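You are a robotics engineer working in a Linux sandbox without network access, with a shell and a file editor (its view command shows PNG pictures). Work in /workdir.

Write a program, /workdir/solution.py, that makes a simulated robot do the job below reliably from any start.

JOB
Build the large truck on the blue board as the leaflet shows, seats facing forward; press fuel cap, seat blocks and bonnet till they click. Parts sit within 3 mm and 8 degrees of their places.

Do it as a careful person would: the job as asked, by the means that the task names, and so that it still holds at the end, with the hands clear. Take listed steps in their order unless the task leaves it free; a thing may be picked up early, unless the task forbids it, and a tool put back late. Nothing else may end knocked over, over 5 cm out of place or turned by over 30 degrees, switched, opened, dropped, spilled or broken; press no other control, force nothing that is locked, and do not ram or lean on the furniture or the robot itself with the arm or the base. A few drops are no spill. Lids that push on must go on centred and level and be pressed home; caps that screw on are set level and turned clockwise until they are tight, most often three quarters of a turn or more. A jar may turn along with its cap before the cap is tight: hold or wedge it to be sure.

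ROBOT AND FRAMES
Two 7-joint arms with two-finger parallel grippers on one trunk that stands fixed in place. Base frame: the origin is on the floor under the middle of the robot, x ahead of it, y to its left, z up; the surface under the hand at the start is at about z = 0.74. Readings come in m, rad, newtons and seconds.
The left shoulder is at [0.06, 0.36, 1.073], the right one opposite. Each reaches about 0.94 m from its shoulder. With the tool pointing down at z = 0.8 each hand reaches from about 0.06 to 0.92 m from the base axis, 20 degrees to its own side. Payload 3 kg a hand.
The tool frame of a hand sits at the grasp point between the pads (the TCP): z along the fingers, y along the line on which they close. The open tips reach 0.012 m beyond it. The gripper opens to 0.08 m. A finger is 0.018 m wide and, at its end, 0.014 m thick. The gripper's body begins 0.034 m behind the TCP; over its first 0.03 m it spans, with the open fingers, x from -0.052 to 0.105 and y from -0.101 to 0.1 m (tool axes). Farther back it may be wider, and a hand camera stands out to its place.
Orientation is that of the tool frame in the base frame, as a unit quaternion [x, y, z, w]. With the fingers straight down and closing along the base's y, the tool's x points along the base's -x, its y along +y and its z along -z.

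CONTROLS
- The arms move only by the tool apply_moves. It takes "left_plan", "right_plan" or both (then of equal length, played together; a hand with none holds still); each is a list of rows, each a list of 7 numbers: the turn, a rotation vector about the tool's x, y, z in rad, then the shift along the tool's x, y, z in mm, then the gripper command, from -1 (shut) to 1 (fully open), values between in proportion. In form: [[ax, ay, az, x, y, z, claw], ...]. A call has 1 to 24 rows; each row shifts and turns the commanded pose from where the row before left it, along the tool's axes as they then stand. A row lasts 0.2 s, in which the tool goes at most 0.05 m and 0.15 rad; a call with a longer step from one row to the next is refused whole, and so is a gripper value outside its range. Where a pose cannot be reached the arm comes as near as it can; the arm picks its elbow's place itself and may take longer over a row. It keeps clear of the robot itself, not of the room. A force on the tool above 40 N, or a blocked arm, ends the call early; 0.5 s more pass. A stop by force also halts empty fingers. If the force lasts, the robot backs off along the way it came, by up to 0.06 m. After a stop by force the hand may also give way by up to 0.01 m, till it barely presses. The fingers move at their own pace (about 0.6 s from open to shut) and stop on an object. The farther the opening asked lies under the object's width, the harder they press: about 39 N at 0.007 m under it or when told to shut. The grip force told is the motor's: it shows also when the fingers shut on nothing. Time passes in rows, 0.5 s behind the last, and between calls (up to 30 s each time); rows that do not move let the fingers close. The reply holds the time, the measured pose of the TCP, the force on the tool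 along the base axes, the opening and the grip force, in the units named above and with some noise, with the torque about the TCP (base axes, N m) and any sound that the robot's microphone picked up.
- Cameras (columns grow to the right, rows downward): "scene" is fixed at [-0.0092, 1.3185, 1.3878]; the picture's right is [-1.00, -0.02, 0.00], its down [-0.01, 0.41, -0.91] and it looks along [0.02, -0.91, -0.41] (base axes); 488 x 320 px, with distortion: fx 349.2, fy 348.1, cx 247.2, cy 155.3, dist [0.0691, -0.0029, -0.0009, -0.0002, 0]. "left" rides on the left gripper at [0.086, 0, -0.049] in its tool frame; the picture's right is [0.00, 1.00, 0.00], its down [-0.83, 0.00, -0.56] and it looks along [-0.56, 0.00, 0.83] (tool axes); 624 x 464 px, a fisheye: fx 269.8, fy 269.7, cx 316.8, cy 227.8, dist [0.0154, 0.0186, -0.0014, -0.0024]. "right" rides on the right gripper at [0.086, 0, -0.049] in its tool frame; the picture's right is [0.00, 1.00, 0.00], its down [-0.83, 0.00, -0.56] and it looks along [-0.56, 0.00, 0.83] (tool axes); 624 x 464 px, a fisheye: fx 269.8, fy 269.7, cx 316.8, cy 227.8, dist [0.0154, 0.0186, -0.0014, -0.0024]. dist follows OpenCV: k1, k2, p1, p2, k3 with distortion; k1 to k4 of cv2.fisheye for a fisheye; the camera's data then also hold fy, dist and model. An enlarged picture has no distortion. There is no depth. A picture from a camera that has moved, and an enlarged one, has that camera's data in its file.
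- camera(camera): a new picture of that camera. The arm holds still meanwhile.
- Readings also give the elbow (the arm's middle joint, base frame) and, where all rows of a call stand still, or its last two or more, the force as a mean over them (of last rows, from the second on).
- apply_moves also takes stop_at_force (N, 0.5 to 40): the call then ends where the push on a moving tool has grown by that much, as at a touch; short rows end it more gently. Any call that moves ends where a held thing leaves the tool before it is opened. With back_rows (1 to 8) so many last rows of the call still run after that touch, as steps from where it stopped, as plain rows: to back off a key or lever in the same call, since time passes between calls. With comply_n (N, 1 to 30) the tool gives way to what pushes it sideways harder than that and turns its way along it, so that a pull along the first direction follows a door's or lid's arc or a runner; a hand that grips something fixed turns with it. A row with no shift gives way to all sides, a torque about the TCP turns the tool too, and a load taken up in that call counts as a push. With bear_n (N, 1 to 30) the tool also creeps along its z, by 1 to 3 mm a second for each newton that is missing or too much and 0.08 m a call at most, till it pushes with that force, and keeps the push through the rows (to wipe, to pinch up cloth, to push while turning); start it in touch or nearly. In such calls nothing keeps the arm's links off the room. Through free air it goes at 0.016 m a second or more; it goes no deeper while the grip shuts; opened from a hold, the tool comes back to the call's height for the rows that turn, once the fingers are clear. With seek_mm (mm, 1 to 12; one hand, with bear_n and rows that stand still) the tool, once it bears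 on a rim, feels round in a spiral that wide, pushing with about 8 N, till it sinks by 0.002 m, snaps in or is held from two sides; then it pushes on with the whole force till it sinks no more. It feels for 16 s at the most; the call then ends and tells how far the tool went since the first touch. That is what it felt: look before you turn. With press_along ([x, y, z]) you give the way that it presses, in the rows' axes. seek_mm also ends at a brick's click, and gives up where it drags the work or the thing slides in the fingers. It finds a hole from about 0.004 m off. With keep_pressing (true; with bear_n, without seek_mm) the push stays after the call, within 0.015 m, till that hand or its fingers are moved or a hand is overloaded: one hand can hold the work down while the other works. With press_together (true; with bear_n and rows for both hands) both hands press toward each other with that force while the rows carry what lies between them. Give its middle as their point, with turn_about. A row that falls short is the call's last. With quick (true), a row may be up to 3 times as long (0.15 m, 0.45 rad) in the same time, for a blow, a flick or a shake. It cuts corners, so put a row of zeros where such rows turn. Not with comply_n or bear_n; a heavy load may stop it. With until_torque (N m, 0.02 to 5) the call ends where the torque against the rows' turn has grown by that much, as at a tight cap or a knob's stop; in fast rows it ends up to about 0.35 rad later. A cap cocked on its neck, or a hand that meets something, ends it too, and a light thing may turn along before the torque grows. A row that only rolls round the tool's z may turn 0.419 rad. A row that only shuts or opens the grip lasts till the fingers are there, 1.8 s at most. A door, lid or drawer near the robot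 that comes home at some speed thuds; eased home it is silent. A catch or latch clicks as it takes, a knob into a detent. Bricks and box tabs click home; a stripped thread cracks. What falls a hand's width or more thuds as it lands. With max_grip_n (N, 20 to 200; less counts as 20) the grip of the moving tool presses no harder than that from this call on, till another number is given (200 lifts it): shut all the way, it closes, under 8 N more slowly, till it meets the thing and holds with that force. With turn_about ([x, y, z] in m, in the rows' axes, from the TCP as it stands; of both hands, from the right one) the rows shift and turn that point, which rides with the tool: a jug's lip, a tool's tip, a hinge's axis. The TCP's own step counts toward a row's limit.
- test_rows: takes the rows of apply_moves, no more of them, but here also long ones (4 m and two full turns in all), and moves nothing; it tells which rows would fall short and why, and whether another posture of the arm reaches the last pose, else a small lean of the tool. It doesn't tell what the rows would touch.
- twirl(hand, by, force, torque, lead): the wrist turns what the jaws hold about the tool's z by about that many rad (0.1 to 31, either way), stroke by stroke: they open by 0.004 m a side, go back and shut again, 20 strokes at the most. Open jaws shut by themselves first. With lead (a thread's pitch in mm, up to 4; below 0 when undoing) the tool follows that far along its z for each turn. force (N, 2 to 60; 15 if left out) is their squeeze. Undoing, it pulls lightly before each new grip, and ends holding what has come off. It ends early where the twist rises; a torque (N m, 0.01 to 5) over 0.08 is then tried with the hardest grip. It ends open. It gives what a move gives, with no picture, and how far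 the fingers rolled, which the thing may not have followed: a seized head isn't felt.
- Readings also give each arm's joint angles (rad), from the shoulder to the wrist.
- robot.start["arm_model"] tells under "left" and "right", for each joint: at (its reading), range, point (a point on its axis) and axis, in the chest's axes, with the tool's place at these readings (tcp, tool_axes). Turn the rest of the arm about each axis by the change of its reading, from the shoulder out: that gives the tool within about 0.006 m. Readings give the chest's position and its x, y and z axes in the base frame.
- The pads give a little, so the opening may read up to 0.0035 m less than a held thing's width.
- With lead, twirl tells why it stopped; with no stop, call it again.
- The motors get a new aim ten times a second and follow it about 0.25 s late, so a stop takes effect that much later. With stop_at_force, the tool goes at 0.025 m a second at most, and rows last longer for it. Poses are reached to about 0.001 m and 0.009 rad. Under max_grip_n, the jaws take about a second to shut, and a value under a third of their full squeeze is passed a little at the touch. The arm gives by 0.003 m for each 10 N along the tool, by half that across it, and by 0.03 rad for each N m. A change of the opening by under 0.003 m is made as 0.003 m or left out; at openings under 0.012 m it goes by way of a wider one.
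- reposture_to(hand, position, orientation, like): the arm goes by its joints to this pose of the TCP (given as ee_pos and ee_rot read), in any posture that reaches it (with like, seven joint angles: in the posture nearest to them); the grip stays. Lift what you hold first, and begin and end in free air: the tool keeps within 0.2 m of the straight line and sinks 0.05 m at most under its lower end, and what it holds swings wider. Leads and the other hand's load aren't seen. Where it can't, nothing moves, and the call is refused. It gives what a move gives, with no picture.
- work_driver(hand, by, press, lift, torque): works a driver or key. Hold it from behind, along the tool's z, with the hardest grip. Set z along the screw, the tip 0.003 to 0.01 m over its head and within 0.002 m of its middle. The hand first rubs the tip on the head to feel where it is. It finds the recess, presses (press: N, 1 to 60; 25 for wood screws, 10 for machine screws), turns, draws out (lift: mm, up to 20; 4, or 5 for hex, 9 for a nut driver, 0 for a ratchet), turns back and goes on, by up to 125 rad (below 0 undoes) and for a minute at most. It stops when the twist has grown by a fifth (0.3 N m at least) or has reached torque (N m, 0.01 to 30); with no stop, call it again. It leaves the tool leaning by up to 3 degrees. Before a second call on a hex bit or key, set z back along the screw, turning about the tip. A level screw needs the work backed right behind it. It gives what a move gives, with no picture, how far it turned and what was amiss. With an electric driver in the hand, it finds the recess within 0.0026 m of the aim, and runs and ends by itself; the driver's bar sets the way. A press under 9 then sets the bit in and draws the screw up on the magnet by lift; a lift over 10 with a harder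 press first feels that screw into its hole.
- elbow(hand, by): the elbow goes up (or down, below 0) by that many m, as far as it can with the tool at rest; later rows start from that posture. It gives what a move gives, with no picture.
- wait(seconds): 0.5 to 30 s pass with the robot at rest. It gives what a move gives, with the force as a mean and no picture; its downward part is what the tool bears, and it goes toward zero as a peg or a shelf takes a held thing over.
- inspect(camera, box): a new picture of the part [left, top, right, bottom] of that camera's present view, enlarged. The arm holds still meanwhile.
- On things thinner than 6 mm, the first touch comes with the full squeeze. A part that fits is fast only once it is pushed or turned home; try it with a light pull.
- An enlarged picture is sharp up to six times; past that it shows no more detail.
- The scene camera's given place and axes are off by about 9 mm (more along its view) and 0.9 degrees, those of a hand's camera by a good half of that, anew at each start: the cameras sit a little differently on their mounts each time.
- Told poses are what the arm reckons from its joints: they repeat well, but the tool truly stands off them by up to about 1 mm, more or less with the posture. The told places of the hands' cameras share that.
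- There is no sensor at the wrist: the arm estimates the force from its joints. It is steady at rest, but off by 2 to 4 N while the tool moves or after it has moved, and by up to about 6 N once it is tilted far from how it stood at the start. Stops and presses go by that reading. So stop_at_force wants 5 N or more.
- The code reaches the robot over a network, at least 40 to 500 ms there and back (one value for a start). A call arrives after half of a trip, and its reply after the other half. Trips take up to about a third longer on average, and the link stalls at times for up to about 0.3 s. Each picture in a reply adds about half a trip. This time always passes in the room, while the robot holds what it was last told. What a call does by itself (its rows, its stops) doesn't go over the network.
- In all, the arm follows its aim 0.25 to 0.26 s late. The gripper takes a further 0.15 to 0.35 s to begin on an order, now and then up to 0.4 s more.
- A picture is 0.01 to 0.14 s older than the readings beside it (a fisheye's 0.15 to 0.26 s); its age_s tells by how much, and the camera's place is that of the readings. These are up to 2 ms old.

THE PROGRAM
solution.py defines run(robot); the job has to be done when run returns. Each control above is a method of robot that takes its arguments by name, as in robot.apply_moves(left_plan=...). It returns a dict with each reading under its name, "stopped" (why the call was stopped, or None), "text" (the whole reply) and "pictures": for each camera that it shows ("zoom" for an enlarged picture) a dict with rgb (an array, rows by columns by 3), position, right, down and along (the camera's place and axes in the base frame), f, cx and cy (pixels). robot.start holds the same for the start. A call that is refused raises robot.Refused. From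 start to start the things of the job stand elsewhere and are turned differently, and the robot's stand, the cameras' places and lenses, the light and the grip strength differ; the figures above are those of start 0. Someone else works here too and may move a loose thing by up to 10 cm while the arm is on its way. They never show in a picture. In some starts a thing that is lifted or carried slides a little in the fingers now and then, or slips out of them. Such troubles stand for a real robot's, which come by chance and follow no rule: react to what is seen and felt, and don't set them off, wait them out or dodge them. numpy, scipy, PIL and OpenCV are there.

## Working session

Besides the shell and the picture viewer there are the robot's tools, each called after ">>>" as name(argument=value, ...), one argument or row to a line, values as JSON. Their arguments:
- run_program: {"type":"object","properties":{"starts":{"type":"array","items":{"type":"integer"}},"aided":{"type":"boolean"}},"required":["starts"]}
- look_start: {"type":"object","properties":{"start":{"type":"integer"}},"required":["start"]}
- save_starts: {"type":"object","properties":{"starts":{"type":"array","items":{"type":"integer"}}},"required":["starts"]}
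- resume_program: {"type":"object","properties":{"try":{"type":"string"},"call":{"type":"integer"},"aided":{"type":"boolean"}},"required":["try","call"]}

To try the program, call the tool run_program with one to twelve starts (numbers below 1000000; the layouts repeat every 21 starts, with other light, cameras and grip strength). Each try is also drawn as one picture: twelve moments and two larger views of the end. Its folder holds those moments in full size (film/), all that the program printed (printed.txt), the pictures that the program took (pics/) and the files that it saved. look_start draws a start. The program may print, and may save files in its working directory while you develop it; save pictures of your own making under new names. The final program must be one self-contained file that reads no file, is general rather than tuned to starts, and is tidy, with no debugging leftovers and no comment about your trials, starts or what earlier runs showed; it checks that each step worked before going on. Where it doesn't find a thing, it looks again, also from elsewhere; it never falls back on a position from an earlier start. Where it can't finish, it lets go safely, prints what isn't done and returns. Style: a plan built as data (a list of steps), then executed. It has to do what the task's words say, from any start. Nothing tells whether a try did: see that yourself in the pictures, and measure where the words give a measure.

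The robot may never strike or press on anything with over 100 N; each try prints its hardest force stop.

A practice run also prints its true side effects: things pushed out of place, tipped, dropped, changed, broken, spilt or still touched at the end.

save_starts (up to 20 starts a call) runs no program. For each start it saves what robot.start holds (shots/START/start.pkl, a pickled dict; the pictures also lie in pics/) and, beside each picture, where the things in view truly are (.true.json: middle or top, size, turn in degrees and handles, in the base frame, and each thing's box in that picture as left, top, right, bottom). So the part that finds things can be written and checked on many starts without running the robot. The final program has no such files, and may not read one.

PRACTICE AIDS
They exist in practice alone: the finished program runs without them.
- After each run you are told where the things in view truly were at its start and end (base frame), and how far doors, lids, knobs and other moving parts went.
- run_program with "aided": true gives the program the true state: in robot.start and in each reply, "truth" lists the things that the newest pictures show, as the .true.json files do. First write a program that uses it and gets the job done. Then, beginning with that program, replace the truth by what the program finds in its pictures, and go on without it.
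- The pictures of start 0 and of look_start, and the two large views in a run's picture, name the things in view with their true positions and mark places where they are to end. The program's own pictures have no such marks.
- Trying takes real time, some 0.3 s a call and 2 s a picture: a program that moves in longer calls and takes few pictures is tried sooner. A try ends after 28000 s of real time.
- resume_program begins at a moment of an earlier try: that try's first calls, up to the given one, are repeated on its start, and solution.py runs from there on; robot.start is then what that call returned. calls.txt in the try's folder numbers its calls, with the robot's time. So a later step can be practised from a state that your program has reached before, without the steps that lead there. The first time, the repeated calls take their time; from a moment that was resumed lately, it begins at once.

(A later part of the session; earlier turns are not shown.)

```bash
cd /workdir; cat src/j_plan.py src/i_skills.py
```

```text
# ---------------------------------------------------------------- the plan

@dataclass(eq=False)
class Step:
    """One part to be fitted, with its place in the truck's frame."""
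    kind: str
    place: np.ndarray
    clicks: bool = False


PLAN = [
    Step("fuel cap", at(-88, -51, 66), clicks=True),
    *(Step("seat block", at(x, y, 32), clicks=True) for x, y in POCKETS),
    Step("dashboard", at(51, 0, 32)),
    *(Step("seat", at(x, y, 50)) for x, y in POCKETS),
    Step("engine", at(106, 0, 46)),
    Step("bonnet", at(106.1, 0, 60.5), clicks=True),
    Step("back panel", at(-66.05, 0, 48)),
    Step("windscreen", at(66.05, 0, 48)),
    *(Step("door", at(x, y, 32)) for x, y in DOORWAYS),
    Step("roof", at(0, 0, 102)),
    Step("spare tyre", at(-107, 0, 54)),
]
MOST_ATTEMPTS = 10


def fetch(scene, step):
    """Picks up a part for a step and returns the move that will take it to its place."""
    for _ in range(4):
        targets = scene.truck @ step.place @ SYMMETRIES[step.kind]
        parts = [part for part in scene.parts if part.kind == step.kind and part.pose is not None and not part.built]
        if not parts:
            raise Trouble(f"no {step.kind} is to be seen")
        parts.sort(key=lambda part: (norm(part.centre - targets[0, :3, 3]) > 0.06, part.failures, -part.centre[2]))
        part = scene.current = next((part for part in parts[:-1] if best_move(scene, part, targets)), parts[-1])
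        views = measure(scene, part)
        move = best_move(scene, part, targets)
        if move is not None and part.failures % 3 < 2:
            log("move", move.cost, [(g.arm.hand, round(g.width * 1e3), rep(g.grasp).round()) for g in move.grips])  #dev
            pick_up(scene, move.grips[0], part, views)
            return move
        make_room(scene, part, views)
        part.failures += part.failures % 3 == 2
    raise Trouble(f"there is no way to bring the {step.kind} to its place")


def next_move(scene, step):
    """Goes on with a part that is still in a hand if that makes sense; else fetches one."""
    for arm in scene.arms:
        if arm.load:
            move = None
            if arm.load.kind == step.kind and (arm.load.failures < 2 or step.kind in STAND_POSES):
                move = onward_move(scene, arm, scene.truck @ step.place @ SYMMETRIES[step.kind])
            if move is not None:
                return move
            put_down(scene, arm)
    return fetch(scene, step)


def regain(scene):
    """After trouble: finds out what the hands still hold, frees them and looks for what is lost."""
    for arm in scene.arms:
        arm.ease_off()
        if arm.load and not arm.grips(arm.width):
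            if arm.other.load is not arm.load:
                arm.load.lose(arm.pose[:3, 3])
            arm.load = arm.hold = None
    if not scene.free_arms():
        let_go(scene.arms[0])
    for arm in sorted(scene.arms, key=lambda arm: -arm.pose[2, 3]):
        if arm.load:
            draw_up(arm, scene.way_up(arm))
        else:
            scene.rise_clear(arm)
    for part in scene.lost():
        if part.last_seen is not None and part.pose is None:
            point, part.last_seen = part.last_seen, None
            search_near(scene, point)


def turns_out_done(scene, step):
    """Whether a part is in the step's place already, although the last attempt seemed to fail."""
    for part in scene.parts:
        if part.kind == step.kind and part.pose is not None and is_in_place(scene, step, part.pose):
            if not part.built and not step.clicks:
                confirm(scene, part, step)
                part.built = True
            return part.built
    return False


def carry_out(scene, step):
    """Tries a step until it has worked; tells whether it has."""
    for arm in scene.arms:
        arm.misses.clear()
    for attempt in range(MOST_ATTEMPTS):
        try:
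            if attempt:
                regain(scene)
            if attempt in (1, 4) and any(part.kind == step.kind for part in scene.lost()):
                survey(scene)
            if not turns_out_done(scene, step):
                deliver(scene, next_move(scene, step), step)
            return True
        except Trouble as trouble:
            print(f"{step.kind}: {trouble}")
            log("Trouble", trouble, traceback.format_exc().splitlines()[-4:-1:2] if "refused" in str(trouble) else "")  #dev
            if scene.current is not None:
                scene.current.failures += 1
    return False


def withdraw(scene):
    """Lays down whatever is still held and takes both hands out of the way."""
    for action in (put_down, Scene.rise_clear, Scene.park):
        for arm in scene.arms:
            try:
                if arm.load or action is not put_down:
                    action(scene, arm)
            except Trouble as trouble:
                print(f"withdrawing: {trouble}")


def run(robot):
    scene, remaining = Scene(robot), list(PLAN)
    try:
        calibrate(scene)
        survey(scene)
    except Trouble as trouble:
        print(f"Nothing is built: {trouble}")
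        return
    while remaining and carry_out(scene, remaining[0]):
        remaining.pop(0)
    withdraw(scene)
    print("Not done: " + ", ".join(step.kind for step in remaining) if remaining else "The truck is built.")


# ---------------------------------------------------------------- taking a part

def stand_of(scene, part):
    """The upright pose of a part that is in its stand, else None."""
    stands = [scene.site @ pose for pose in STAND_POSES.get(part.kind, ())]
    return next((stand for stand in stands if apart(part.kind, stand, part.pose) < 9 * MM), None)


def refit(scene, part, views):
    """Brings a lying part's pose up to date; it counts as lost if the newest view does not show it.

    A part in its stand is taken to be upright: the fingers right it, and only then does it slide out.
    """
    stand = stand_of(scene, part)
    result = best_fit(scene, views[-1:], part, [part.pose] if stand is None else stand @ LEANS)
    log("refit", part.kind, result.score, result.pose is not None and difference(result.pose, part.pose) * 1e3)  #dev
    if result.score < FAIR_FIT:
        part.lose(part.centre)
        raise Trouble(f"the {part.kind} was not where it had been")
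    if len(views) > 1 and stand is None:
        result = fit(views, part.shape, part.pose, scene.obstacles(part), 2.5 * MM, slack=(4 * MM, 0.2))
        log("  joint", result.score, difference(result.pose, part.pose) * 1e3, rep(inverse(scene.site) @ result.pose))  #dev
    part.pose = result.pose
    stand = stand_of(scene, part)
    part.pose = result.pose if stand is None else stand


def measure(scene, part):
    """Looks at a lying part, from two sides unless it is in its stand, and returns the views."""
    views = [close_look(scene, part)]
    refit(scene, part, views)
    if stand_of(scene, part) is None:
        views.append(close_look(scene, part, unit(views[0].eye - part.centre)))
        refit(scene, part, views)
    return views


def close_on(grip, part, pose):
    """Goes in from the stand-off and shuts the fingers on a part at a pose."""
    arm, goal = grip.arm, pose @ grip.grasp
    arm.feel(goal, force=10, step=5 * MM, via=backed(goal, STANDOFF - 4 * MM))
    if arm.is_at(goal, 2.5 * MM):
        arm.shut_on(grip.width)
        slip = difference(inverse(goal) @ arm.pose, np.eye(4)) * [1, 0, 1, 0, 1, 0]
        log("closed", arm.opening * 1e3, grip.width * 1e3, slip * 1e3, arm.reading("grip_force"))  #dev
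        if arm.grips(grip.width) and arm.opening < grip.width + grip.extra + 2.5 * MM:
            arm.load, arm.hold, arm.width, part.pose = part, inverse(grip.grasp @ nudge(slip, np.zeros(3))), grip.width, None
            return
        arm.open_to(grip.gape)
    arm.glide(backed(arm.pose, STANDOFF))
    raise Trouble(f"the {arm.hand} hand did not get hold of the {part.kind}")


def let_go(arm, gap=RELEASE_GAP):
    """Opens the fingers a little and draws them back."""
    arm.open_to(max(NARROWEST, max(arm.width, arm.opening) + gap))
    arm.load = arm.hold = None
    arm.feel(backed(arm.pose, 15 * MM), force=15, step=5 * MM)
    arm.glide(backed(arm.pose, STANDOFF - 15 * MM))


def draw_up(arm, height):
    """Lifts a held part by feel. If it sticks it is set back and let go, so that nothing is lifted with it."""
    part, start = arm.load, arm.pose
    stopped = height > MM and arm.feel(shifted(start, height * UP), force=min(18, 9 + 2 * part.failures), step=3 * MM)
    if not arm.grips(arm.width):
        raise Trouble(f"the {part.kind} slipped out of the fingers")
    if stopped:
        arm.feel(start, step=2 * MM)
        part.pose = arm.load_pose
        let_go(arm)
        raise Trouble(f"the {part.kind} stuck")


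def pick_up(scene, grip, part, views):
    arm = grip.arm
    arm.open_to(grip.gape)
    scene.travel(arm, backed(part.pose @ grip.grasp, STANDOFF))
    refit(scene, part, [*views, scene.look(arm, part.centre, field_for(part))])
    close_on(grip, part, part.pose)
    draw_up(arm, scene.way_up(arm))


def put_down(scene, arm):
    """Lays what a hand holds on a free spot of the board."""
    part, place = arm.load, free_place(scene, arm)
    if place is None:
        raise Trouble(f"there is no free spot for the {part.kind}")
    log("put down", part.kind, rep(inverse(scene.site) @ place))  #dev
    scene.travel(arm, shifted(place, 12 * MM * UP) @ inverse(arm.hold))
    arm.feel(shifted(place, -6 * MM * UP) @ inverse(arm.hold), step=2.5 * MM)
    part.pose = arm.load_pose
    let_go(arm, 2 * APPROACH_GAP)
    scene.rise_clear(arm)


def make_room(scene, part, views):
    """Moves a part that is hard to get at into the open, or else a neighbour that is in its way."""
    grip = any_grip(scene, part)
    if grip is None:
        neighbours = [other for other in scene.parts if other is not part and other.pose is not None and not other.built
                      and other.kind not in STAND_POSES and norm(other.centre - part.centre) < other.shape.radius + 0.12]
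        neighbours.sort(key=lambda other: (any_grip(scene, part, other) is None, norm(other.centre - part.centre)))
        neighbour = next((other for other in neighbours if any_grip(scene, other)), None)
        if neighbour is None:
            raise Trouble(f"there is no way to grasp the {part.kind}")
        return make_room(scene, neighbour, measure(scene, neighbour))
    log("aside", part.kind, grip.arm.hand, grip.width * 1e3, grip.extra * 1e3, rep(grip.grasp).round())  #dev
    pick_up(scene, grip, part, views)
    return put_down(scene, grip.arm)


# ---------------------------------------------------------------- a part in the hand

HOLD_SPREAD = np.array([1.0 * MM, 0.5 * MM, 1.0 * MM, 0.012, 0.03, 0.012])
SLIDES = [at(x, 0, z, pitch=pitch) for x, z in ((0, 0), (0, 4), (0, 8), (0, -4), (4, 0), (-4, 0), (5, 5), (-5, 5))
          for pitch in (0, -9, 9, -20, 20)]


def fit_load(scene, arm, views):
    """Learns from views how the part sits in the fingers, searching wider if it seems to have slid."""
    part, axes = arm.load, np.kron(np.eye(2), arm.pose[:3, :3])
    obstacles, slack = scene.obstacles(part), axes / HOLD_SPREAD ** 2 @ axes.T
    result = fit(views, part.shape, arm.load_pose, obstacles, 3 * MM, slack)
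    log("load", part.kind, result.score, result.count, difference(inverse(arm.pose) @ result.pose, arm.hold) * 1e3)  #dev
    if result.score < 0.3 or apart(part.kind, result.pose, arm.load_pose) > 2.5 * MM:
        slid = max((fit(views, part.shape, arm.pose @ slide @ arm.hold, obstacles, 4 * MM, slack / 9) for slide in SLIDES),
                   key=lambda other: other.score)
        log("  slid?", slid.score, slid.count, difference(inverse(arm.pose) @ slid.pose, arm.hold) * 1e3)  #dev
        result = slid if slid.score > 1.1 * result.score else result
    if result.score > 0.7 * FAIR_FIT:
        arm.hold = inverse(arm.pose) @ result.pose


def post_observer(scene, arm, unlike=None):
    """Puts the free hand's camera where it sees the held part from the side; tells whether that worked."""
    shape, pose, relief = arm.load.shape, arm.load_pose, scene.relief()
    points, centre = moved(pose, shape.points[::max(1, len(shape.points) // 60)]), moved(pose, shape.centre)

    def rate(eyes):
        shows, sight = relief.shows(points, eyes), unit(eyes - centre)
        for body, place in arm.bodies():
            near, far = moved(inverse(place), points), moved(inverse(place), eyes)
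            shows &= ~np.array([body.hides(near, eye, 0.0) for eye in far])
        same = 0 if unlike is None else 6 * np.maximum(0, sight @ unlike - 0.6) / 0.4
        return 8 * (1 - shows.mean(1)) + 5 * (1 - np.abs(sight @ arm.pose[:3, 1])) + same

    try:
        scene.take_vantage([arm.other], centre, 0.27, rate)
    except Trouble:
        return False
    return True


def views_of(scene, arm, part, pose, observed):
    """Views of a part from a hand and from the observing hand, both true to the truck."""
    centre = moved(pose, part.shape.centre)
    views = [scene.look(arm.other, centre, field_for(part) + 0.02)] if observed else []
    truck, own = scene.truck, scene.look(arm, centre, field_for(part))
    for view in views:
        view.pose = scene.truck @ inverse(truck) @ view.pose
        view.blockers = arm.other.blockers()
    return [*views, own]


def pass_over(scene, move):
    """Hands the part from the first grip to the second."""
    (giver, taker), part = move.grips, move.part
    taker.arm.open_to(taker.gape)
    scene.travel(giver.arm, move.meeting @ inverse(giver.arm.hold))
    scene.travel(taker.arm, backed(giver.arm.load_pose @ taker.grasp, 0.1), gap=10 * MM)
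    taker.arm.glide(backed(giver.arm.load_pose @ taker.grasp, STANDOFF + 0.01))
    views = views_of(scene, taker.arm, part, giver.arm.load_pose, observed=True)
    fit_load(scene, giver.arm, views)
    result = fit(views[-1:], part.shape, giver.arm.load_pose, [], 2 * MM, slack=(MM, 0.004))
    log("pass", result.score, result.count, difference(result.pose, giver.arm.load_pose) * 1e3)  #dev
    held = Grip(giver.arm, inverse(giver.arm.hold), giver.width)
    if apart(part.kind, giver.arm.hold, inverse(giver.grasp)) > 2.5 * MM and not share_part(held, taker.grasp[None], np.array([taker.width])):
        taker.arm.glide(backed(taker.arm.pose, 0.06))
        raise Trouble(f"the {part.kind} slid in the fingers")
    close_on(taker, part, result.pose)
    let_go(giver.arm)
    giver.arm.glide(backed(giver.arm.pose, 0.06))


# ---------------------------------------------------------------- fitting a part

MISFITS = np.array([at(), at(z=3), at(z=6), *(at(z=3, pitch=9 * side) for side in SIDES),
                    *(at(z=3, roll=9 * side) for side in SIDES)])


def clear_height(scene, part, target):
    """How high over its target a part is just clear of everything."""
    heights = np.arange(0, 0.1, MM)
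    points = moved(shifted(target, heights[:, None] * UP), np.vstack([part.shape.hull_points, part.shape.skin]))
    return heights[np.argmax(scene.relief().room(points) >= 4)]


class Insertion:
    """Brings a held part into its place, which is given in the truck's frame."""

    def __init__(self, scene, arm, place, clicks):
        self.scene, self.arm, self.part, self.place, self.clicks = scene, arm, arm.load, place, clicks
        self.first_hold, self.observed = arm.hold, False
        self.entry = clear_height(scene, self.part, self.target)

    @property
    def target(self):
        return self.scene.truck @ self.place

    @property
    def height(self):
        return self.arm.load_pose[2, 3] - self.target[2, 3]

    def tool(self, height):
        return shifted(self.target, height * UP) @ inverse(self.arm.hold)

    def sight(self):
        arm = self.arm
        fit_load(self.scene, arm, views_of(self.scene, arm, self.part, arm.load_pose, self.observed))
        log("line up", difference(arm.load_pose, self.target) * 1e3)  #dev
        if apart(self.part.kind, arm.hold, self.first_hold) > 4 * MM:
            if np.isinf(stance_costs(self.scene.relief(), self.tool(MM)[None], np.array([arm.width + RELEASE_GAP]))):
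                raise Trouble(f"the {self.part.kind} slid in the fingers")

    def line_up(self):
        """Looks and corrects while coming down, so that the joints do not reverse before the part enters."""
        self.sight()
        for _ in range(3):
            self.arm.feel(self.tool(self.entry), via=self.tool(self.entry + 6 * MM))
            self.sight()
            if self.arm.is_at(self.tool(self.entry), 1.6 * MM):
                return
            self.arm.glide(self.tool(self.entry + 10 * MM), settle=0)

    def is_in(self):
        log("height", difference(self.arm.load_pose, self.target) * 1e3, self.arm.reading("force"))  #dev
        return self.height < 3.5 * MM or self.arm.has_clicked() if self.clicks else self.height < 2.5 * MM

    def lower(self, may_seek):
        """Comes down until the part touches; tells whether it has gone in."""
        arm = self.arm
        arm.feel(self.tool(-5 * MM), force=6, step=1.5 * MM, via=self.tool(self.entry - 1.5 * MM))
        if not self.is_in():
            arm.feel(shifted(arm.pose, -(self.height + 5 * MM) * UP), force=11, step=MM)
        if may_seek and not self.is_in():
            arm.seek(9)
            arm.ease_off()
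        return self.is_in()

    def run(self):
        """Puts the part in, and presses it if it has to click; tells whether it has clicked."""
        scene, arm = self.scene, self.arm
        scene.travel(arm, self.tool(self.entry + 10 * MM))
        arm.sounds.clear()
        for attempt in range(4):
            if attempt != 1:
                unlike = unit(arm.other.pose[:3, 3] - arm.pose[:3, 3]) if attempt else None
                self.observed = post_observer(scene, arm, unlike)
            self.line_up()
            if self.lower(may_seek=attempt > 0):
                return self.clicks and press(arm, (18, 27))
            draw_up(arm, self.entry + 10 * MM - self.height)
        raise Trouble(f"the {self.part.kind} did not go in")


def press(arm, forces):
    """Presses down slowly, harder each time, until something clicks or slides; tells whether it clicked."""
    start = arm.pose[2, 3]
    for force in forces:
        if not arm.has_clicked() and arm.pose[2, 3] > start - 5 * MM:
            arm.feel(shifted(arm.pose, -(7 * MM + 1.4 * GIVE * force) * UP), force, step=0.8 * MM)
            arm.ease_off()
    return arm.has_clicked()


def press_on_top(scene, part):
    """Presses a part home with the shut fingertips; tells whether it clicked."""
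    top = moved(part.pose, np.r_[0, 0, part.shape.high[2]]) + TIP * UP
    rotations = np.array([pointing(yaw, pitch) for yaw in range(0, 360, 30) for pitch in (0, -15, 15)])
    poses, relief = frame(top, rotations), scene.relief(part)
    stance = stance_costs(relief, poses, np.zeros(len(poses)))
    costs = np.array([stance + reach_costs(scene, relief, arm, poses) for arm in scene.arms])
    if np.isinf(costs.min()):
        return False
    arm, pose = scene.arms[costs.argmin() // len(poses)], poses[costs.argmin() % len(poses)]
    arm.open_to(0)
    scene.travel(arm, shifted(pose, 10 * MM * UP))
    arm.sounds.clear()
    arm.feel(shifted(pose, -8 * MM * UP), step=2 * MM)
    clicked = press(arm, (18, 27, 33))
    scene.rise_clear(arm)
    return clicked


def is_in_place(scene, step, pose):
    """Whether a pose is that of a step's place, or just short of its click."""
    targets, centre = scene.truck @ step.place @ SYMMETRIES[step.kind], SHAPES[step.kind].centre
    offset, turn = moved(pose, centre) - moved(targets[0], centre), norm(difference(targets, pose)[:, 3:]).min()
    if step.kind in ("fuel cap", "spare tyre"):
        turn = np.arccos(min(1.0, np.abs(targets[:, :3, 2] @ pose[:3, 2]).max()))
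    return norm(offset * [1, 1, 0.55 if step.clicks else 1]) < 2.5 * MM and turn < np.radians(6)


def confirm(scene, part, step, views=None):
    """Makes sure by sight that a part sits in its place. In doubt it looks again from two good sides."""
    for views in [views] * bool(views) + [None]:
        if views is None:
            views = [close_look(scene, part)]
            views.append(close_look(scene, part, unit(views[0].eye - part.centre)))
        target = scene.truck @ step.place @ min(SYMMETRIES[part.kind], key=lambda turn: norm(
            difference(scene.truck @ step.place @ turn, part.pose)[3:]))
        right = best_fit(scene, views, part, [target], 1.5 * MM, (MM, 0.02))
        other = best_fit(scene, views, part, [part.pose, *(target @ MISFITS)], 3 * MM)
        result = other if other.score > 1.15 * right.score else right
        log("CHECK", part.kind, right.score, other.score, result.count, result.pose is not None and difference(result.pose, target) * 1e3)  #dev
        if result.score > 0.75 * FAIR_FIT and is_in_place(scene, step, result.pose):
            part.pose = result.pose
            return
    if result.score < 0.75 * FAIR_FIT:
        part.lose(part.centre)
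        raise Trouble(f"the {part.kind} did not stay in its place")
    part.pose = result.pose
    raise Trouble(f"the {part.kind} sits badly")


def deliver(scene, move, step):
    """Fits a part that has been picked up, lets go of it and makes sure that it has clicked or sits right."""
    part, arm = move.part, move.grips[-1].arm
    place = inverse(scene.truck) @ move.target
    if move.meeting is not None:
        pass_over(scene, move)
    insertion = Insertion(scene, arm, place, step.clicks)
    clicked = insertion.run()
    part.pose = insertion.target if clicked else arm.load_pose
    part.built = clicked
    let_go(arm)
    views = None if clicked else views_of(scene, arm, part, part.pose, insertion.observed)
    scene.rise_clear(arm)
    if not clicked:
        confirm(scene, part, step, views)
        if step.clicks and not press_on_top(scene, part):
            raise Trouble(f"the {part.kind} did not click")
    part.pose, part.built = insertion.target, True
```

>>> resume_program(
  try="019_start1",
  call=798,
)

```text
start 1: the program ran to its end; ended at 1976 s after 81 calls; force stops 0; side effects: none; picture: runs/022_start1/film.png
truly, at the start (base frame, m): black dashboard middle [0.435, 0.29, 0.772], turned 149.0 degrees; green truck seat middle [0.239, 0.246, 0.755], turned 161.0 degrees; green truck seat middle [0.618, 0.166, 0.755], turned -174.0 degrees; green truck seat middle [0.234, 0.193, 0.755], turned 167.0 degrees; green truck seat middle [0.411, -0.135, 0.765], turned -12.0 degrees; grey engine block middle [0.588, -0.098, 0.754], turned -20.0 degrees; truck windscreen middle [0.355, 0.446, 0.774], turned -90.0 degrees; cab back panel middle [0.355, 0.359, 0.774], turned -90.0 degrees; cab door panel middle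 [0.55, 0.42, 0.781], turned -90.0 degrees; cab door panel middle [0.55, 0.31, 0.781], turned -90.0 degrees; cab door panel middle [0.485, 0.42, 0.781], turned -90.0 degrees; cab door panel middle [0.485, 0.31, 0.781], turned -90.0 degrees; cab roof middle [0.333, -0.298, 0.756], turned -22.0 degrees; large spare tyre middle [0.485, -0.332, 0.755], turned -173.0 degrees; red fuel cap middle [0.267, 0.028, 0.752], turned -163.0 degrees; slotted seat block middle [0.583, 0.082, 0.754], turned 88.0 degrees
truly, at the end (base frame, m): black dashboard middle [0.467, 0.018, 0.804], turned -90.0 degrees; green truck seat middle [0.494, 0.1, 0.813], turned -90.0 degrees; green truck seat middle [0.438, 0.099, 0.813], turned -90.0 degrees; green truck seat middle [0.495, 0.052, 0.813], turned -90.0 degrees; green truck seat middle [0.439, 0.052, 0.813], turned -90.0 degrees; grey engine block middle [0.467, -0.044, 0.8], turned -90.0 degrees; truck windscreen middle [0.467, 0.001, 0.822], turned -90.0 degrees; cab back panel middle [0.466, 0.123, 0.822], turned -90.0 degrees; cab door panel middle [0.524, 0.09, 0.813], turned -90.0 degrees; cab door panel middle [0.41, 0.033, 0.813], turned -90.0 degrees; cab door panel middle [0.524, 0.034, 0.813], turned -90.0 degrees; cab door panel middle [0.409, 0.089, 0.813], turned -90.0 degrees; cab roof middle [0.467, 0.062, 0.856], turned -90.0 degrees; large spare tyre middle [0.466, 0.168, 0.809], turned -79.0 degrees; red fuel cap middle [0.416, 0.149, 0.818], turned 61.0 degrees; slotted seat block middle [0.439, 0.051, 0.786], turned 90.0 degrees
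20 built, t 1976 real 1854 cpu 71
```

```bash
cd /workdir; cat src/a_geometry.py src/b_models.py
```

```text
"""Builds the large truck with two arms and their hand cameras.

Every part has a solid model that is fitted to the edges in the pictures. Grasps are chosen
against a height map of the scene, parts that lie the wrong way up are passed from hand to hand,
and every part is lined up over its place by sight, lowered by feel and checked by sight.
"""
import functools
import itertools
from dataclasses import dataclass, field

import cv2
import numpy as np
from scipy.optimize import least_squares
from scipy.spatial import ConvexHull
from scipy.spatial.transform import Rotation

MM = 0.001
UP = np.array([0.0, 0.0, 1.0])
SIDES = (1, -1)


class Trouble(Exception):
    """A step did not work out."""


# ---------------------------------------------------------------- poses

def frame(position=(0, 0, 0), rotation=np.eye(3)):
    """A pose, or a stack of poses, as 4 x 4 matrices."""
    stack = np.broadcast_shapes(np.shape(position)[:-1], np.shape(rotation)[:-2])
    pose = np.zeros((*stack, 4, 4))
    pose[..., :3, :3], pose[..., :3, 3], pose[..., 3, 3] = rotation, position, 1.0
    return pose


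def at(x=0.0, y=0.0, z=0.0, yaw=0.0, pitch=0.0, roll=0.0):
    """A pose given in millimetres and degrees."""
    turn = Rotation.from_euler("ZYX", [yaw, pitch, roll], degrees=True)
    return frame(np.array([x, y, z]) * MM, turn.as_matrix())


def inverse(pose):
    back = np.swapaxes(pose[..., :3, :3], -1, -2)
    return frame(-(back @ pose[..., :3, 3:])[..., 0], back)


def moved(pose, points):
    return points @ np.swapaxes(pose[..., :3, :3], -1, -2) + (
        pose[:3, 3] if pose.ndim == 2 else pose[..., None, :3, 3])


def shifted(pose, offset):
    return frame(pose[..., :3, 3] + offset, pose[..., :3, :3])


def nudge(step, about):
    """The motion that turns by step[3:] about a point and then shifts by step[:3]."""
    rotation = cv2.Rodrigues(np.asarray(step[3:], float))[0]
    return frame(about - rotation @ about + step[:3], rotation)


def turn_vector(rotation):
    return Rotation.from_matrix(rotation).as_rotvec()


def turn_matrix(vector):
    return Rotation.from_rotvec(vector).as_matrix()


def difference(pose, reference):
    """The shift and turn, in outer axes, that bring the reference to the pose."""
    turn = pose[..., :3, :3] @ np.swapaxes(reference[..., :3, :3], -1, -2)
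    return np.concatenate([pose[..., :3, 3] - reference[..., :3, 3], turn_vector(turn)], -1)


def norm(vectors):
    return np.linalg.norm(vectors, axis=-1)


def unit(vectors):
    return vectors / np.maximum(norm(vectors), 1e-12)[..., None]


# ---------------------------------------------------------------- solid models

class Solid:
    """A convex body, given by its corners in millimetres."""

    def __init__(self, corners, pose=None):
        self.corners = np.asarray(corners, float) * MM
        if pose is not None:
            self.corners = moved(pose, self.corners)
        planes = []
        for plane in ConvexHull(self.corners).equations:
            if not any(np.abs(plane - known).max() < 1e-5 for known in planes):
                planes.append(plane)
        self.planes = np.array(planes)

    def heights(self, points):
        """How far the points lie above the plane of each face."""
        return points @ self.planes[:, :3].T + self.planes[:, 3]

    def edges(self):
        on_face = np.abs(self.heights(self.corners)) < 1e-7
        shared = on_face.T.astype(int) @ on_face
        for i, j in zip(*np.nonzero(np.triu(shared >= 2, 1))):
            ends = self.corners[on_face[:, i] & on_face[:, j]]
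            along = ends @ np.cross(self.planes[i, :3], self.planes[j, :3])
            yield ends[along.argmin()], ends[along.argmax()], self.planes[i, :3], self.planes[j, :3]

    def skin(self, spacing):
        """Points spread over the faces, with the normals there."""
        for plane, height in zip(self.planes, self.heights(self.corners).T):
            face = self.corners[np.abs(height) < 1e-7]
            middle = face.mean(0)
            first = unit(np.cross(plane[:3], np.eye(3)[np.abs(plane[:3]).argmin()]))
            axes = np.array([first, np.cross(plane[:3], first)])
            reach = np.floor(np.abs((face - middle) @ axes.T).max(0) / spacing)
            grid = np.meshgrid(*[np.arange(-n, n + 1) * spacing for n in reach])
            points = middle + np.stack(grid, -1).reshape(-1, 2) @ axes
            points = points[self.heights(points).max(1) < 1e-7]
            yield np.hstack([points, np.tile(plane[:3], (len(points), 1))])


def span(extent):
    """An interval, given by its ends or by its half width."""
    return (-extent, extent) if np.isscalar(extent) else tuple(sorted(extent))


def box(x, y, z, bevel=0.0, pose=None):
    spans = np.array([span(x), span(y), span(z)], float)
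    corners = np.array(list(itertools.product(*spans)))
    inward = np.sign(spans.mean(1) - corners) * bevel
    return Solid(np.vstack([corners + inward * (1 - axis) for axis in np.eye(3)]), pose)


def layers(*levels, pose=None):
    """The hull of level rectangles, each given as (x extent, y extent, z)."""
    return Solid([(a, b, z) for x, y, z in levels for a in span(x) for b in span(y)], pose)


def lathe(*rings, pose=None, sides=24):
    """The hull of level circles, each given as (radius, z)."""
    angles = np.arange(sides) * 2 * np.pi / sides
    return Solid([(r * np.cos(a), r * np.sin(a), z) for r, z in rings for a in angles], pose)


def pierced(x, y, z, holes, pose=None):
    """A box with upright rectangular holes right through it, as a list of boxes."""
    holes = [(span(a), span(b)) for a, b in holes]
    cuts = sorted({*span(x), *(end for hole, _ in holes for end in hole)})
    pieces = []
    for strip in zip(cuts, cuts[1:]):
        gaps = [end for a, b in holes if a[0] < np.mean(strip) < a[1] for end in b]
        ends = sorted([*span(y), *gaps])
        pieces += [box(strip, side, z, pose=pose) for side in zip(ends[::2], ends[1::2])]
    return pieces


def outline(corners, normal, closed=True):
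    """Edges that are drawn on a face; corners in millimetres."""
    corners, normal = np.asarray(corners, float) * MM, np.asarray(normal, float)
    ends = np.roll(corners, -1, 0)
    return [(a, b, normal, normal) for a, b in list(zip(corners, ends))[:None if closed else -1]]


def circle(radius, z, up=1):
    angles = np.arange(24) * np.pi / 12
    return outline([(radius * np.cos(a), radius * np.sin(a), z) for a in angles], (0, 0, up))


class Shape:
    """A union of solids, with sample points on its edges and on its faces."""

    def __init__(self, solids, marks=(), spacing=2.0, colour=None):
        self.solids, self.colour = solids, colour
        self.planes = np.vstack([solid.planes for solid in solids])
        self.starts = np.cumsum([0] + [len(solid.planes) for solid in solids[:-1]])
        self.corners = np.vstack([solid.corners for solid in solids])
        self.low, self.high = self.corners.min(0), self.corners.max(0)
        self.centre = (self.low + self.high) / 2
        self.radius = norm(self.corners - self.centre).max()
        samples = self.sample([e for solid in solids for e in solid.edges()], spacing * MM)
        samples = samples[self.is_crease(samples)]
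        if marks:
            samples = np.vstack([samples, self.sample(marks, spacing * MM)])
        self.points, self.tangents, self.side_a, self.side_b = np.split(samples, 4, axis=1)
        bend = (self.side_a * self.side_b).sum(1)
        self.drawn = bend > 0.9999
        self.rounded = (bend > 0.9) & ~self.drawn
        skin = np.vstack([face for solid in solids for face in solid.skin(1.5 * spacing * MM)])
        skin = skin[self.distance(skin[:, :3] + 0.2 * MM * skin[:, 3:]) > 0]
        self.skin, self.skin_normals = skin[:, :3], skin[:, 3:]
        self.hull_points = np.vstack([self.corners[ConvexHull(self.corners).vertices], self.points[::3]])

    @staticmethod
    def sample(edges, spacing):
        rows = []
        for start, end, side_a, side_b in edges:
            count = max(1, round(norm(end - start) / spacing))
            rows += [np.r_[start + (end - start) * (k + 0.5) / count, unit(end - start), side_a, side_b]
                     for k in range(count)]
        return np.array(rows)

    def is_crease(self, samples):
        """Tells true edges of the union from seams and from edges that lie inside it."""
        point, _, side_a, side_b = np.split(samples, 4, axis=1)
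        cosine = (side_a * side_b).sum(1, keepdims=True)
        beyond_a, beyond_b = unit(side_a - cosine * side_b), unit(side_b - cosine * side_a)
        probes = (beyond_a - 0.1 * side_b, beyond_b - 0.1 * side_a, side_a + side_b)
        a, b, outside = (self.distance(point + 0.05 * MM * probe) < 0 for probe in probes)
        return np.where(outside, a ^ b, ~a & ~b)

    def distance(self, points):
        """Roughly how far the points lie outside the shape; negative inside it."""
        heights = points @ self.planes[:, :3].T + self.planes[:, 3]
        return np.maximum.reduceat(heights, self.starts, axis=-1).min(-1)

    def edges_facing(self, eye, among=True):
        """The numbers of the edge samples that show from a point."""
        sight = unit(eye - self.points)
        facing_a, facing_b = (sight * self.side_a).sum(1), (sight * self.side_b).sum(1)
        shows = np.where(self.rounded, facing_a * facing_b <= 0, np.maximum(facing_a, facing_b) > 0.03)
        index = np.flatnonzero(shows & (np.abs((sight * self.tangents).sum(1)) < 0.95) & among)
        return index[self.drawn[index] | ~self.hides(self.points[index] + 0.3 * MM * sight[index], eye, -0.03 * MM)]

    def raster(self, pose):
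        """The underside and top over whole millimetres of the level plane, and their first cell."""
        corners = moved(pose, self.corners)[:, :2] / MM
        first = np.floor(corners.min(0)).astype(int)
        under = np.full(np.ceil(corners.max(0)).astype(int) - first + 1, np.inf)
        top = -under
        for solid in self.solids:
            corners = moved(pose, solid.corners)[:, :2] / MM
            low, high = np.floor(corners.min(0)).astype(int), np.ceil(corners.max(0)).astype(int) + 1
            planes = solid.planes @ inverse(pose)
            rise = np.where(np.abs(planes[:, 2]) < 1e-6, 1e-6, planes[:, 2])
            xs, ys = (np.arange(a, b)[:, None] * MM for a, b in zip(low, high))
            levels = -((xs * planes[:, 0])[:, None] + ys * planes[:, 1] + planes[:, 3] - 1e-5) / rise
            lower, upper = levels[..., rise < 0].max(-1), levels[..., rise > 0].min(-1)
            window = tuple(slice(a, b) for a, b in zip(low - first, high - first))
            under[window] = np.minimum(under[window], np.where(lower <= upper, lower, np.inf))
            top[window] = np.maximum(top[window], np.where(lower <= upper, upper, -np.inf))
        return under, top, first

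    def hides(self, points, eye, margin):
        """Whether the shape, grown by a margin, stands between the points and the eye."""
        sight = eye - points
        nearest = np.clip(((self.centre - points) * sight).sum(1) / (sight * sight).sum(1), 0, 1)
        hidden = norm(points + nearest[:, None] * sight - self.centre) < self.radius + abs(margin)
        if hidden.any():
            planes = self.planes.astype(np.float32)
            near = points[hidden].astype(np.float32) @ planes[:, :3].T + (planes[:, 3] - margin)
            fall = near - (planes[:, :3] @ eye.astype(np.float32) + (planes[:, 3] - margin))
            crossing = near / np.where(np.abs(fall) < 1e-9, np.float32(1e-9), fall)
            enters = np.maximum.reduceat(np.where(fall > -1e-9, crossing, 0), self.starts, axis=1)
            leaves = np.minimum.reduceat(np.where(fall > -1e-9, 1, crossing), self.starts, axis=1)
            hidden[hidden] = (np.maximum(enters, 0) < np.minimum(leaves, 1)).any(1)
        return hidden


# ---------------------------------------------------------------- the kit
# Sizes are in millimetres. The truck's frame lies on the board under the truck's middle,
# with x toward its front and y to its left.

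POCKETS = [(x, y) for x in (-38.0, 10.0) for y in (28.0, -28.0)]
DOORWAYS = [(x, y) for y in (57.5, -57.5) for x in (-28.0, 28.0)]
DOOR_STANDS = [(x, y) for x in (-245.0, -355.0) for y in (20.0, 85.0)]
SEAT_STANDS = [(x, -145.0) for x in (-140.0, -75.0, -10.0, 55.0)]
JAMBS = ((52.7, 55.2), (59.8, 62))
TABLE_LEVEL, TABLE_EDGE = -5.0, -226.0


def around(centre, half):
    return centre - half, centre + half


def truck_shape():
    pockets = [(around(x, 14.2), around(y, 15.2)) for x, y in POCKETS] + [((43.8, 58.2), 42.2)]
    solids = [box(60.4, 62, (20, 32)), *pierced(60.4, 55.2, (32, 37), pockets),
              box((71.6, 144.7), 40.6, (25, 44)), *pierced((71.6, 144.7), 40.6, (44, 66), [((71.6, 140.7), 36.9)]),
              *pierced((79.1, 132.8), 21.9, (44, 51), [((83.7, 128.2), 17.25)]),
              box((-144.7, -71.6), 40.6, (25, 54)),
              *pierced((-144.7, -71.6), 40.6, (54, 66), [((-140.7, -71.6), 36.9)]),
              lathe((5, 53), (5, 67), (3.8, 70), pose=at(-107)),
              lathe((4.5, 66), (4.5, 71), (3.7, 72.5), pose=at(-88, -51))]
    for end in SIDES:
        solids += pierced((60.4 * end, 71.6 * end), 62, (48, 66), [((63.8 * end, 68.3 * end), 52.1)])
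        solids += [box((60.4 * end, 71.6 * end), 62, (20, 48)), box((144.7 * end, 151 * end), 58, (22, 30))]
        for side in SIDES:
            solids += [box((71.6 * end, 144.7 * end), (40.6 * side, 62 * side), (58, 66)),
                       lathe((27, -10), (27, 10), pose=at(107 * end, 51 * side, 27, roll=90)),
                       box((53.3 * end, 60.4 * end), (55.2 * side, 59.8 * side), (32, 62))]
            solids += [box((49.3 * end, 60.4 * end), (a * side, b * side), (37, 62)) for a, b in JAMBS]
    for side in SIDES:
        solids += [box(60.4, (59.8 * side, 62 * side), (32, 37)), box(2.8, (55.2 * side, 59.8 * side), (32, 62))]
        solids += [box(6.8, (a * side, b * side), (37, 62)) for a, b in JAMBS]
    return Shape(solids, spacing=3.0)


def stands_shape():
    solids = []
    for x, y in SEAT_STANDS:
        solids += pierced(18, 15, (0, 10), [(3.4, 7.4)], at(x, y))
    for x, y in DOOR_STANDS:
        solids += pierced(30, 7, (0, 10), [(25.6, 2.2)], at(x, y))
    for x in (-300.0, -377.0):
        solids += pierced(7, 57, (0, 10), [(2.4, 52.2)], at(x, -110))
    solids += pierced(12, 47, (0, 10), [(7.2, 42.2)], at(-230, -110))
    return Shape(solids, spacing=3.0)


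BOARD_X, BOARD_Y = (-430.0, 430.0), (-200.0, 130.0)
TRUCK = truck_shape()
STANDS = stands_shape()
BOARD = Shape([box(BOARD_X, BOARD_Y, (TABLE_LEVEL, 0))], spacing=12.0)
LEAFLET = Shape([layers((212, (-3, 175), 0), (212, (145, 175), 265))], spacing=20.0)
LEAFLET_ZONE = Shape([layers((700, (155, 500), TABLE_LEVEL), (700, (305, 500), 262))], spacing=100.0)


def panel_shape(facing, windows):
    """A panel whose wings point along x times facing."""
    solids = [box(2, 52, (0, 58))]
    for side in SIDES:
        solids += [box(2, (52 * side, 60 * side), (16, 58)),
                   box((2 * facing, 11 * facing), (55 * side, 60 * side), (16, 58))]
    marks = [edge for side in SIDES for y, z in windows for edge in window(2 * side, y, z, side)]
    return Shape(solids, marks, colour="wood")


def window(x, y, z, side, swap=False):
    """The straight parts of a rounded window frame on an upright face."""
    (y0, y1), (z0, z1) = span(y), span(z)
    lines = [[(x, y0 + 4, level), (x, y1 - 4, level)] for level in (z0, z1)]
    lines += [[(x, edge, z0 + 4), (x, edge, z1 - 4)] for edge in (y0, y1)]
    order = [1, 0, 2] if swap else [0, 1, 2]
    return [edge for line in lines
            for edge in outline(np.array(line)[:, order], np.array([side, 0, 0])[order], closed=False)]


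SHAPES = {
    "door": Shape([box(25, 2, (0, 72))], colour="wood",
                  marks=[edge for side in SIDES for edge in window(2 * side, 18.8, (41, 66), side, swap=True)]),
    "back panel": panel_shape(1, [(20, (35, 50.5))]),
    "windscreen": panel_shape(-1, [((3, 47), (24, 52)), ((-47, -3), (24, 52))]),
    "seat": Shape([box(15, 16, (0, 8.8), bevel=2), box((-15, -8), 16, (8.8, 36.8), bevel=2),
                   box((-14.6, -8.8), 8, (36.8, 44.8), bevel=1.7), box(3, 7, (-9.1, 0))],
                  spacing=1.5, colour="green"),
    "fuel cap": Shape([lathe((8.4, 0), (8.4, 12.8), (7.3, 14))], spacing=1.5, colour="red"),
    "spare tyre": Shape([lathe((26.6, 0), (26.6, 20))], colour="grey",
                        marks=circle(14.5, 19) + circle(14.5, 1, -1)),
    "dashboard": Shape([layers((6, 41, 0), (7, 42, 1), (7, 42, 26.2)), box((-9, 7), 44, (26.2, 42.3), bevel=2),
                        lathe((11.6, -0.5), (11.6, 0.5), pose=at(-15.5, 28, 42.2, pitch=-65))], colour="grey"),
    "engine": Shape([box(22, 17, (0, 13.3)), lathe((7.5, 13.3), (7.5, 18.5))]
                    + [box(20.2, (8 * side, 16.3 * side), (12, 18.4), bevel=1.5) for side in SIDES], colour="grey"),
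    "roof": Shape([box(60, 52, (0, 4)), layers((71, 63, 4), (72, 64, 5), (72, 64, 8), (68, 60, 10)),
                   lathe((20, 10), (20, 21.8))], spacing=3.0, colour="wood"),
    "bonnet": Shape([box(34, 36.5, (0, 6.5)), layers((34.6, 44, 6.5), (34.6, 44, 8.3), (32, 41.4, 10.7)),
                     box(20, 15, (9, 21), bevel=1.5)], colour="wood"),
    "seat block": Shape([layers((12.8, 13.8, 0), (14, 15, 1.2), (14, 15, 9)),
                         *pierced(14, 15, (9, 17.7), [(3.3, 7.3)])], spacing=1.5, colour="wood"),
}
COUNTS = {kind: 4 if kind in ("seat block", "seat", "door") else 1 for kind in SHAPES}
STAND_POSES = {"door": [at(x, y) for x, y in DOOR_STANDS],
               "back panel": [at(-300, -110)], "windscreen": [at(-377, -110)]}
LEANS = np.array([at(pitch=tilt) for tilt in (0, -4.5, 4.5)])
SPINS = [at(yaw=yaw) for yaw in range(0, 360, 15)]
SYMMETRIES = {kind: np.array(SPINS[::12] if kind in ("seat block", "engine", "bonnet", "door", "roof") else SPINS[:1])
              for kind in SHAPES}
SYMMETRIES["fuel cap"] = np.array(SPINS)
SYMMETRIES["spare tyre"] = np.array(SPINS + [spin @ at(z=20, roll=180) for spin in SPINS])


def apart(kind, pose, other):
    """How far a part's corners would have to move between two poses that may differ by a symmetry."""
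    corners = np.array(list(itertools.product(*zip(SHAPES[kind].low, SHAPES[kind].high))))
    return norm(moved(pose @ SYMMETRIES[kind], corners) - moved(other, corners)).max(1).min()
```

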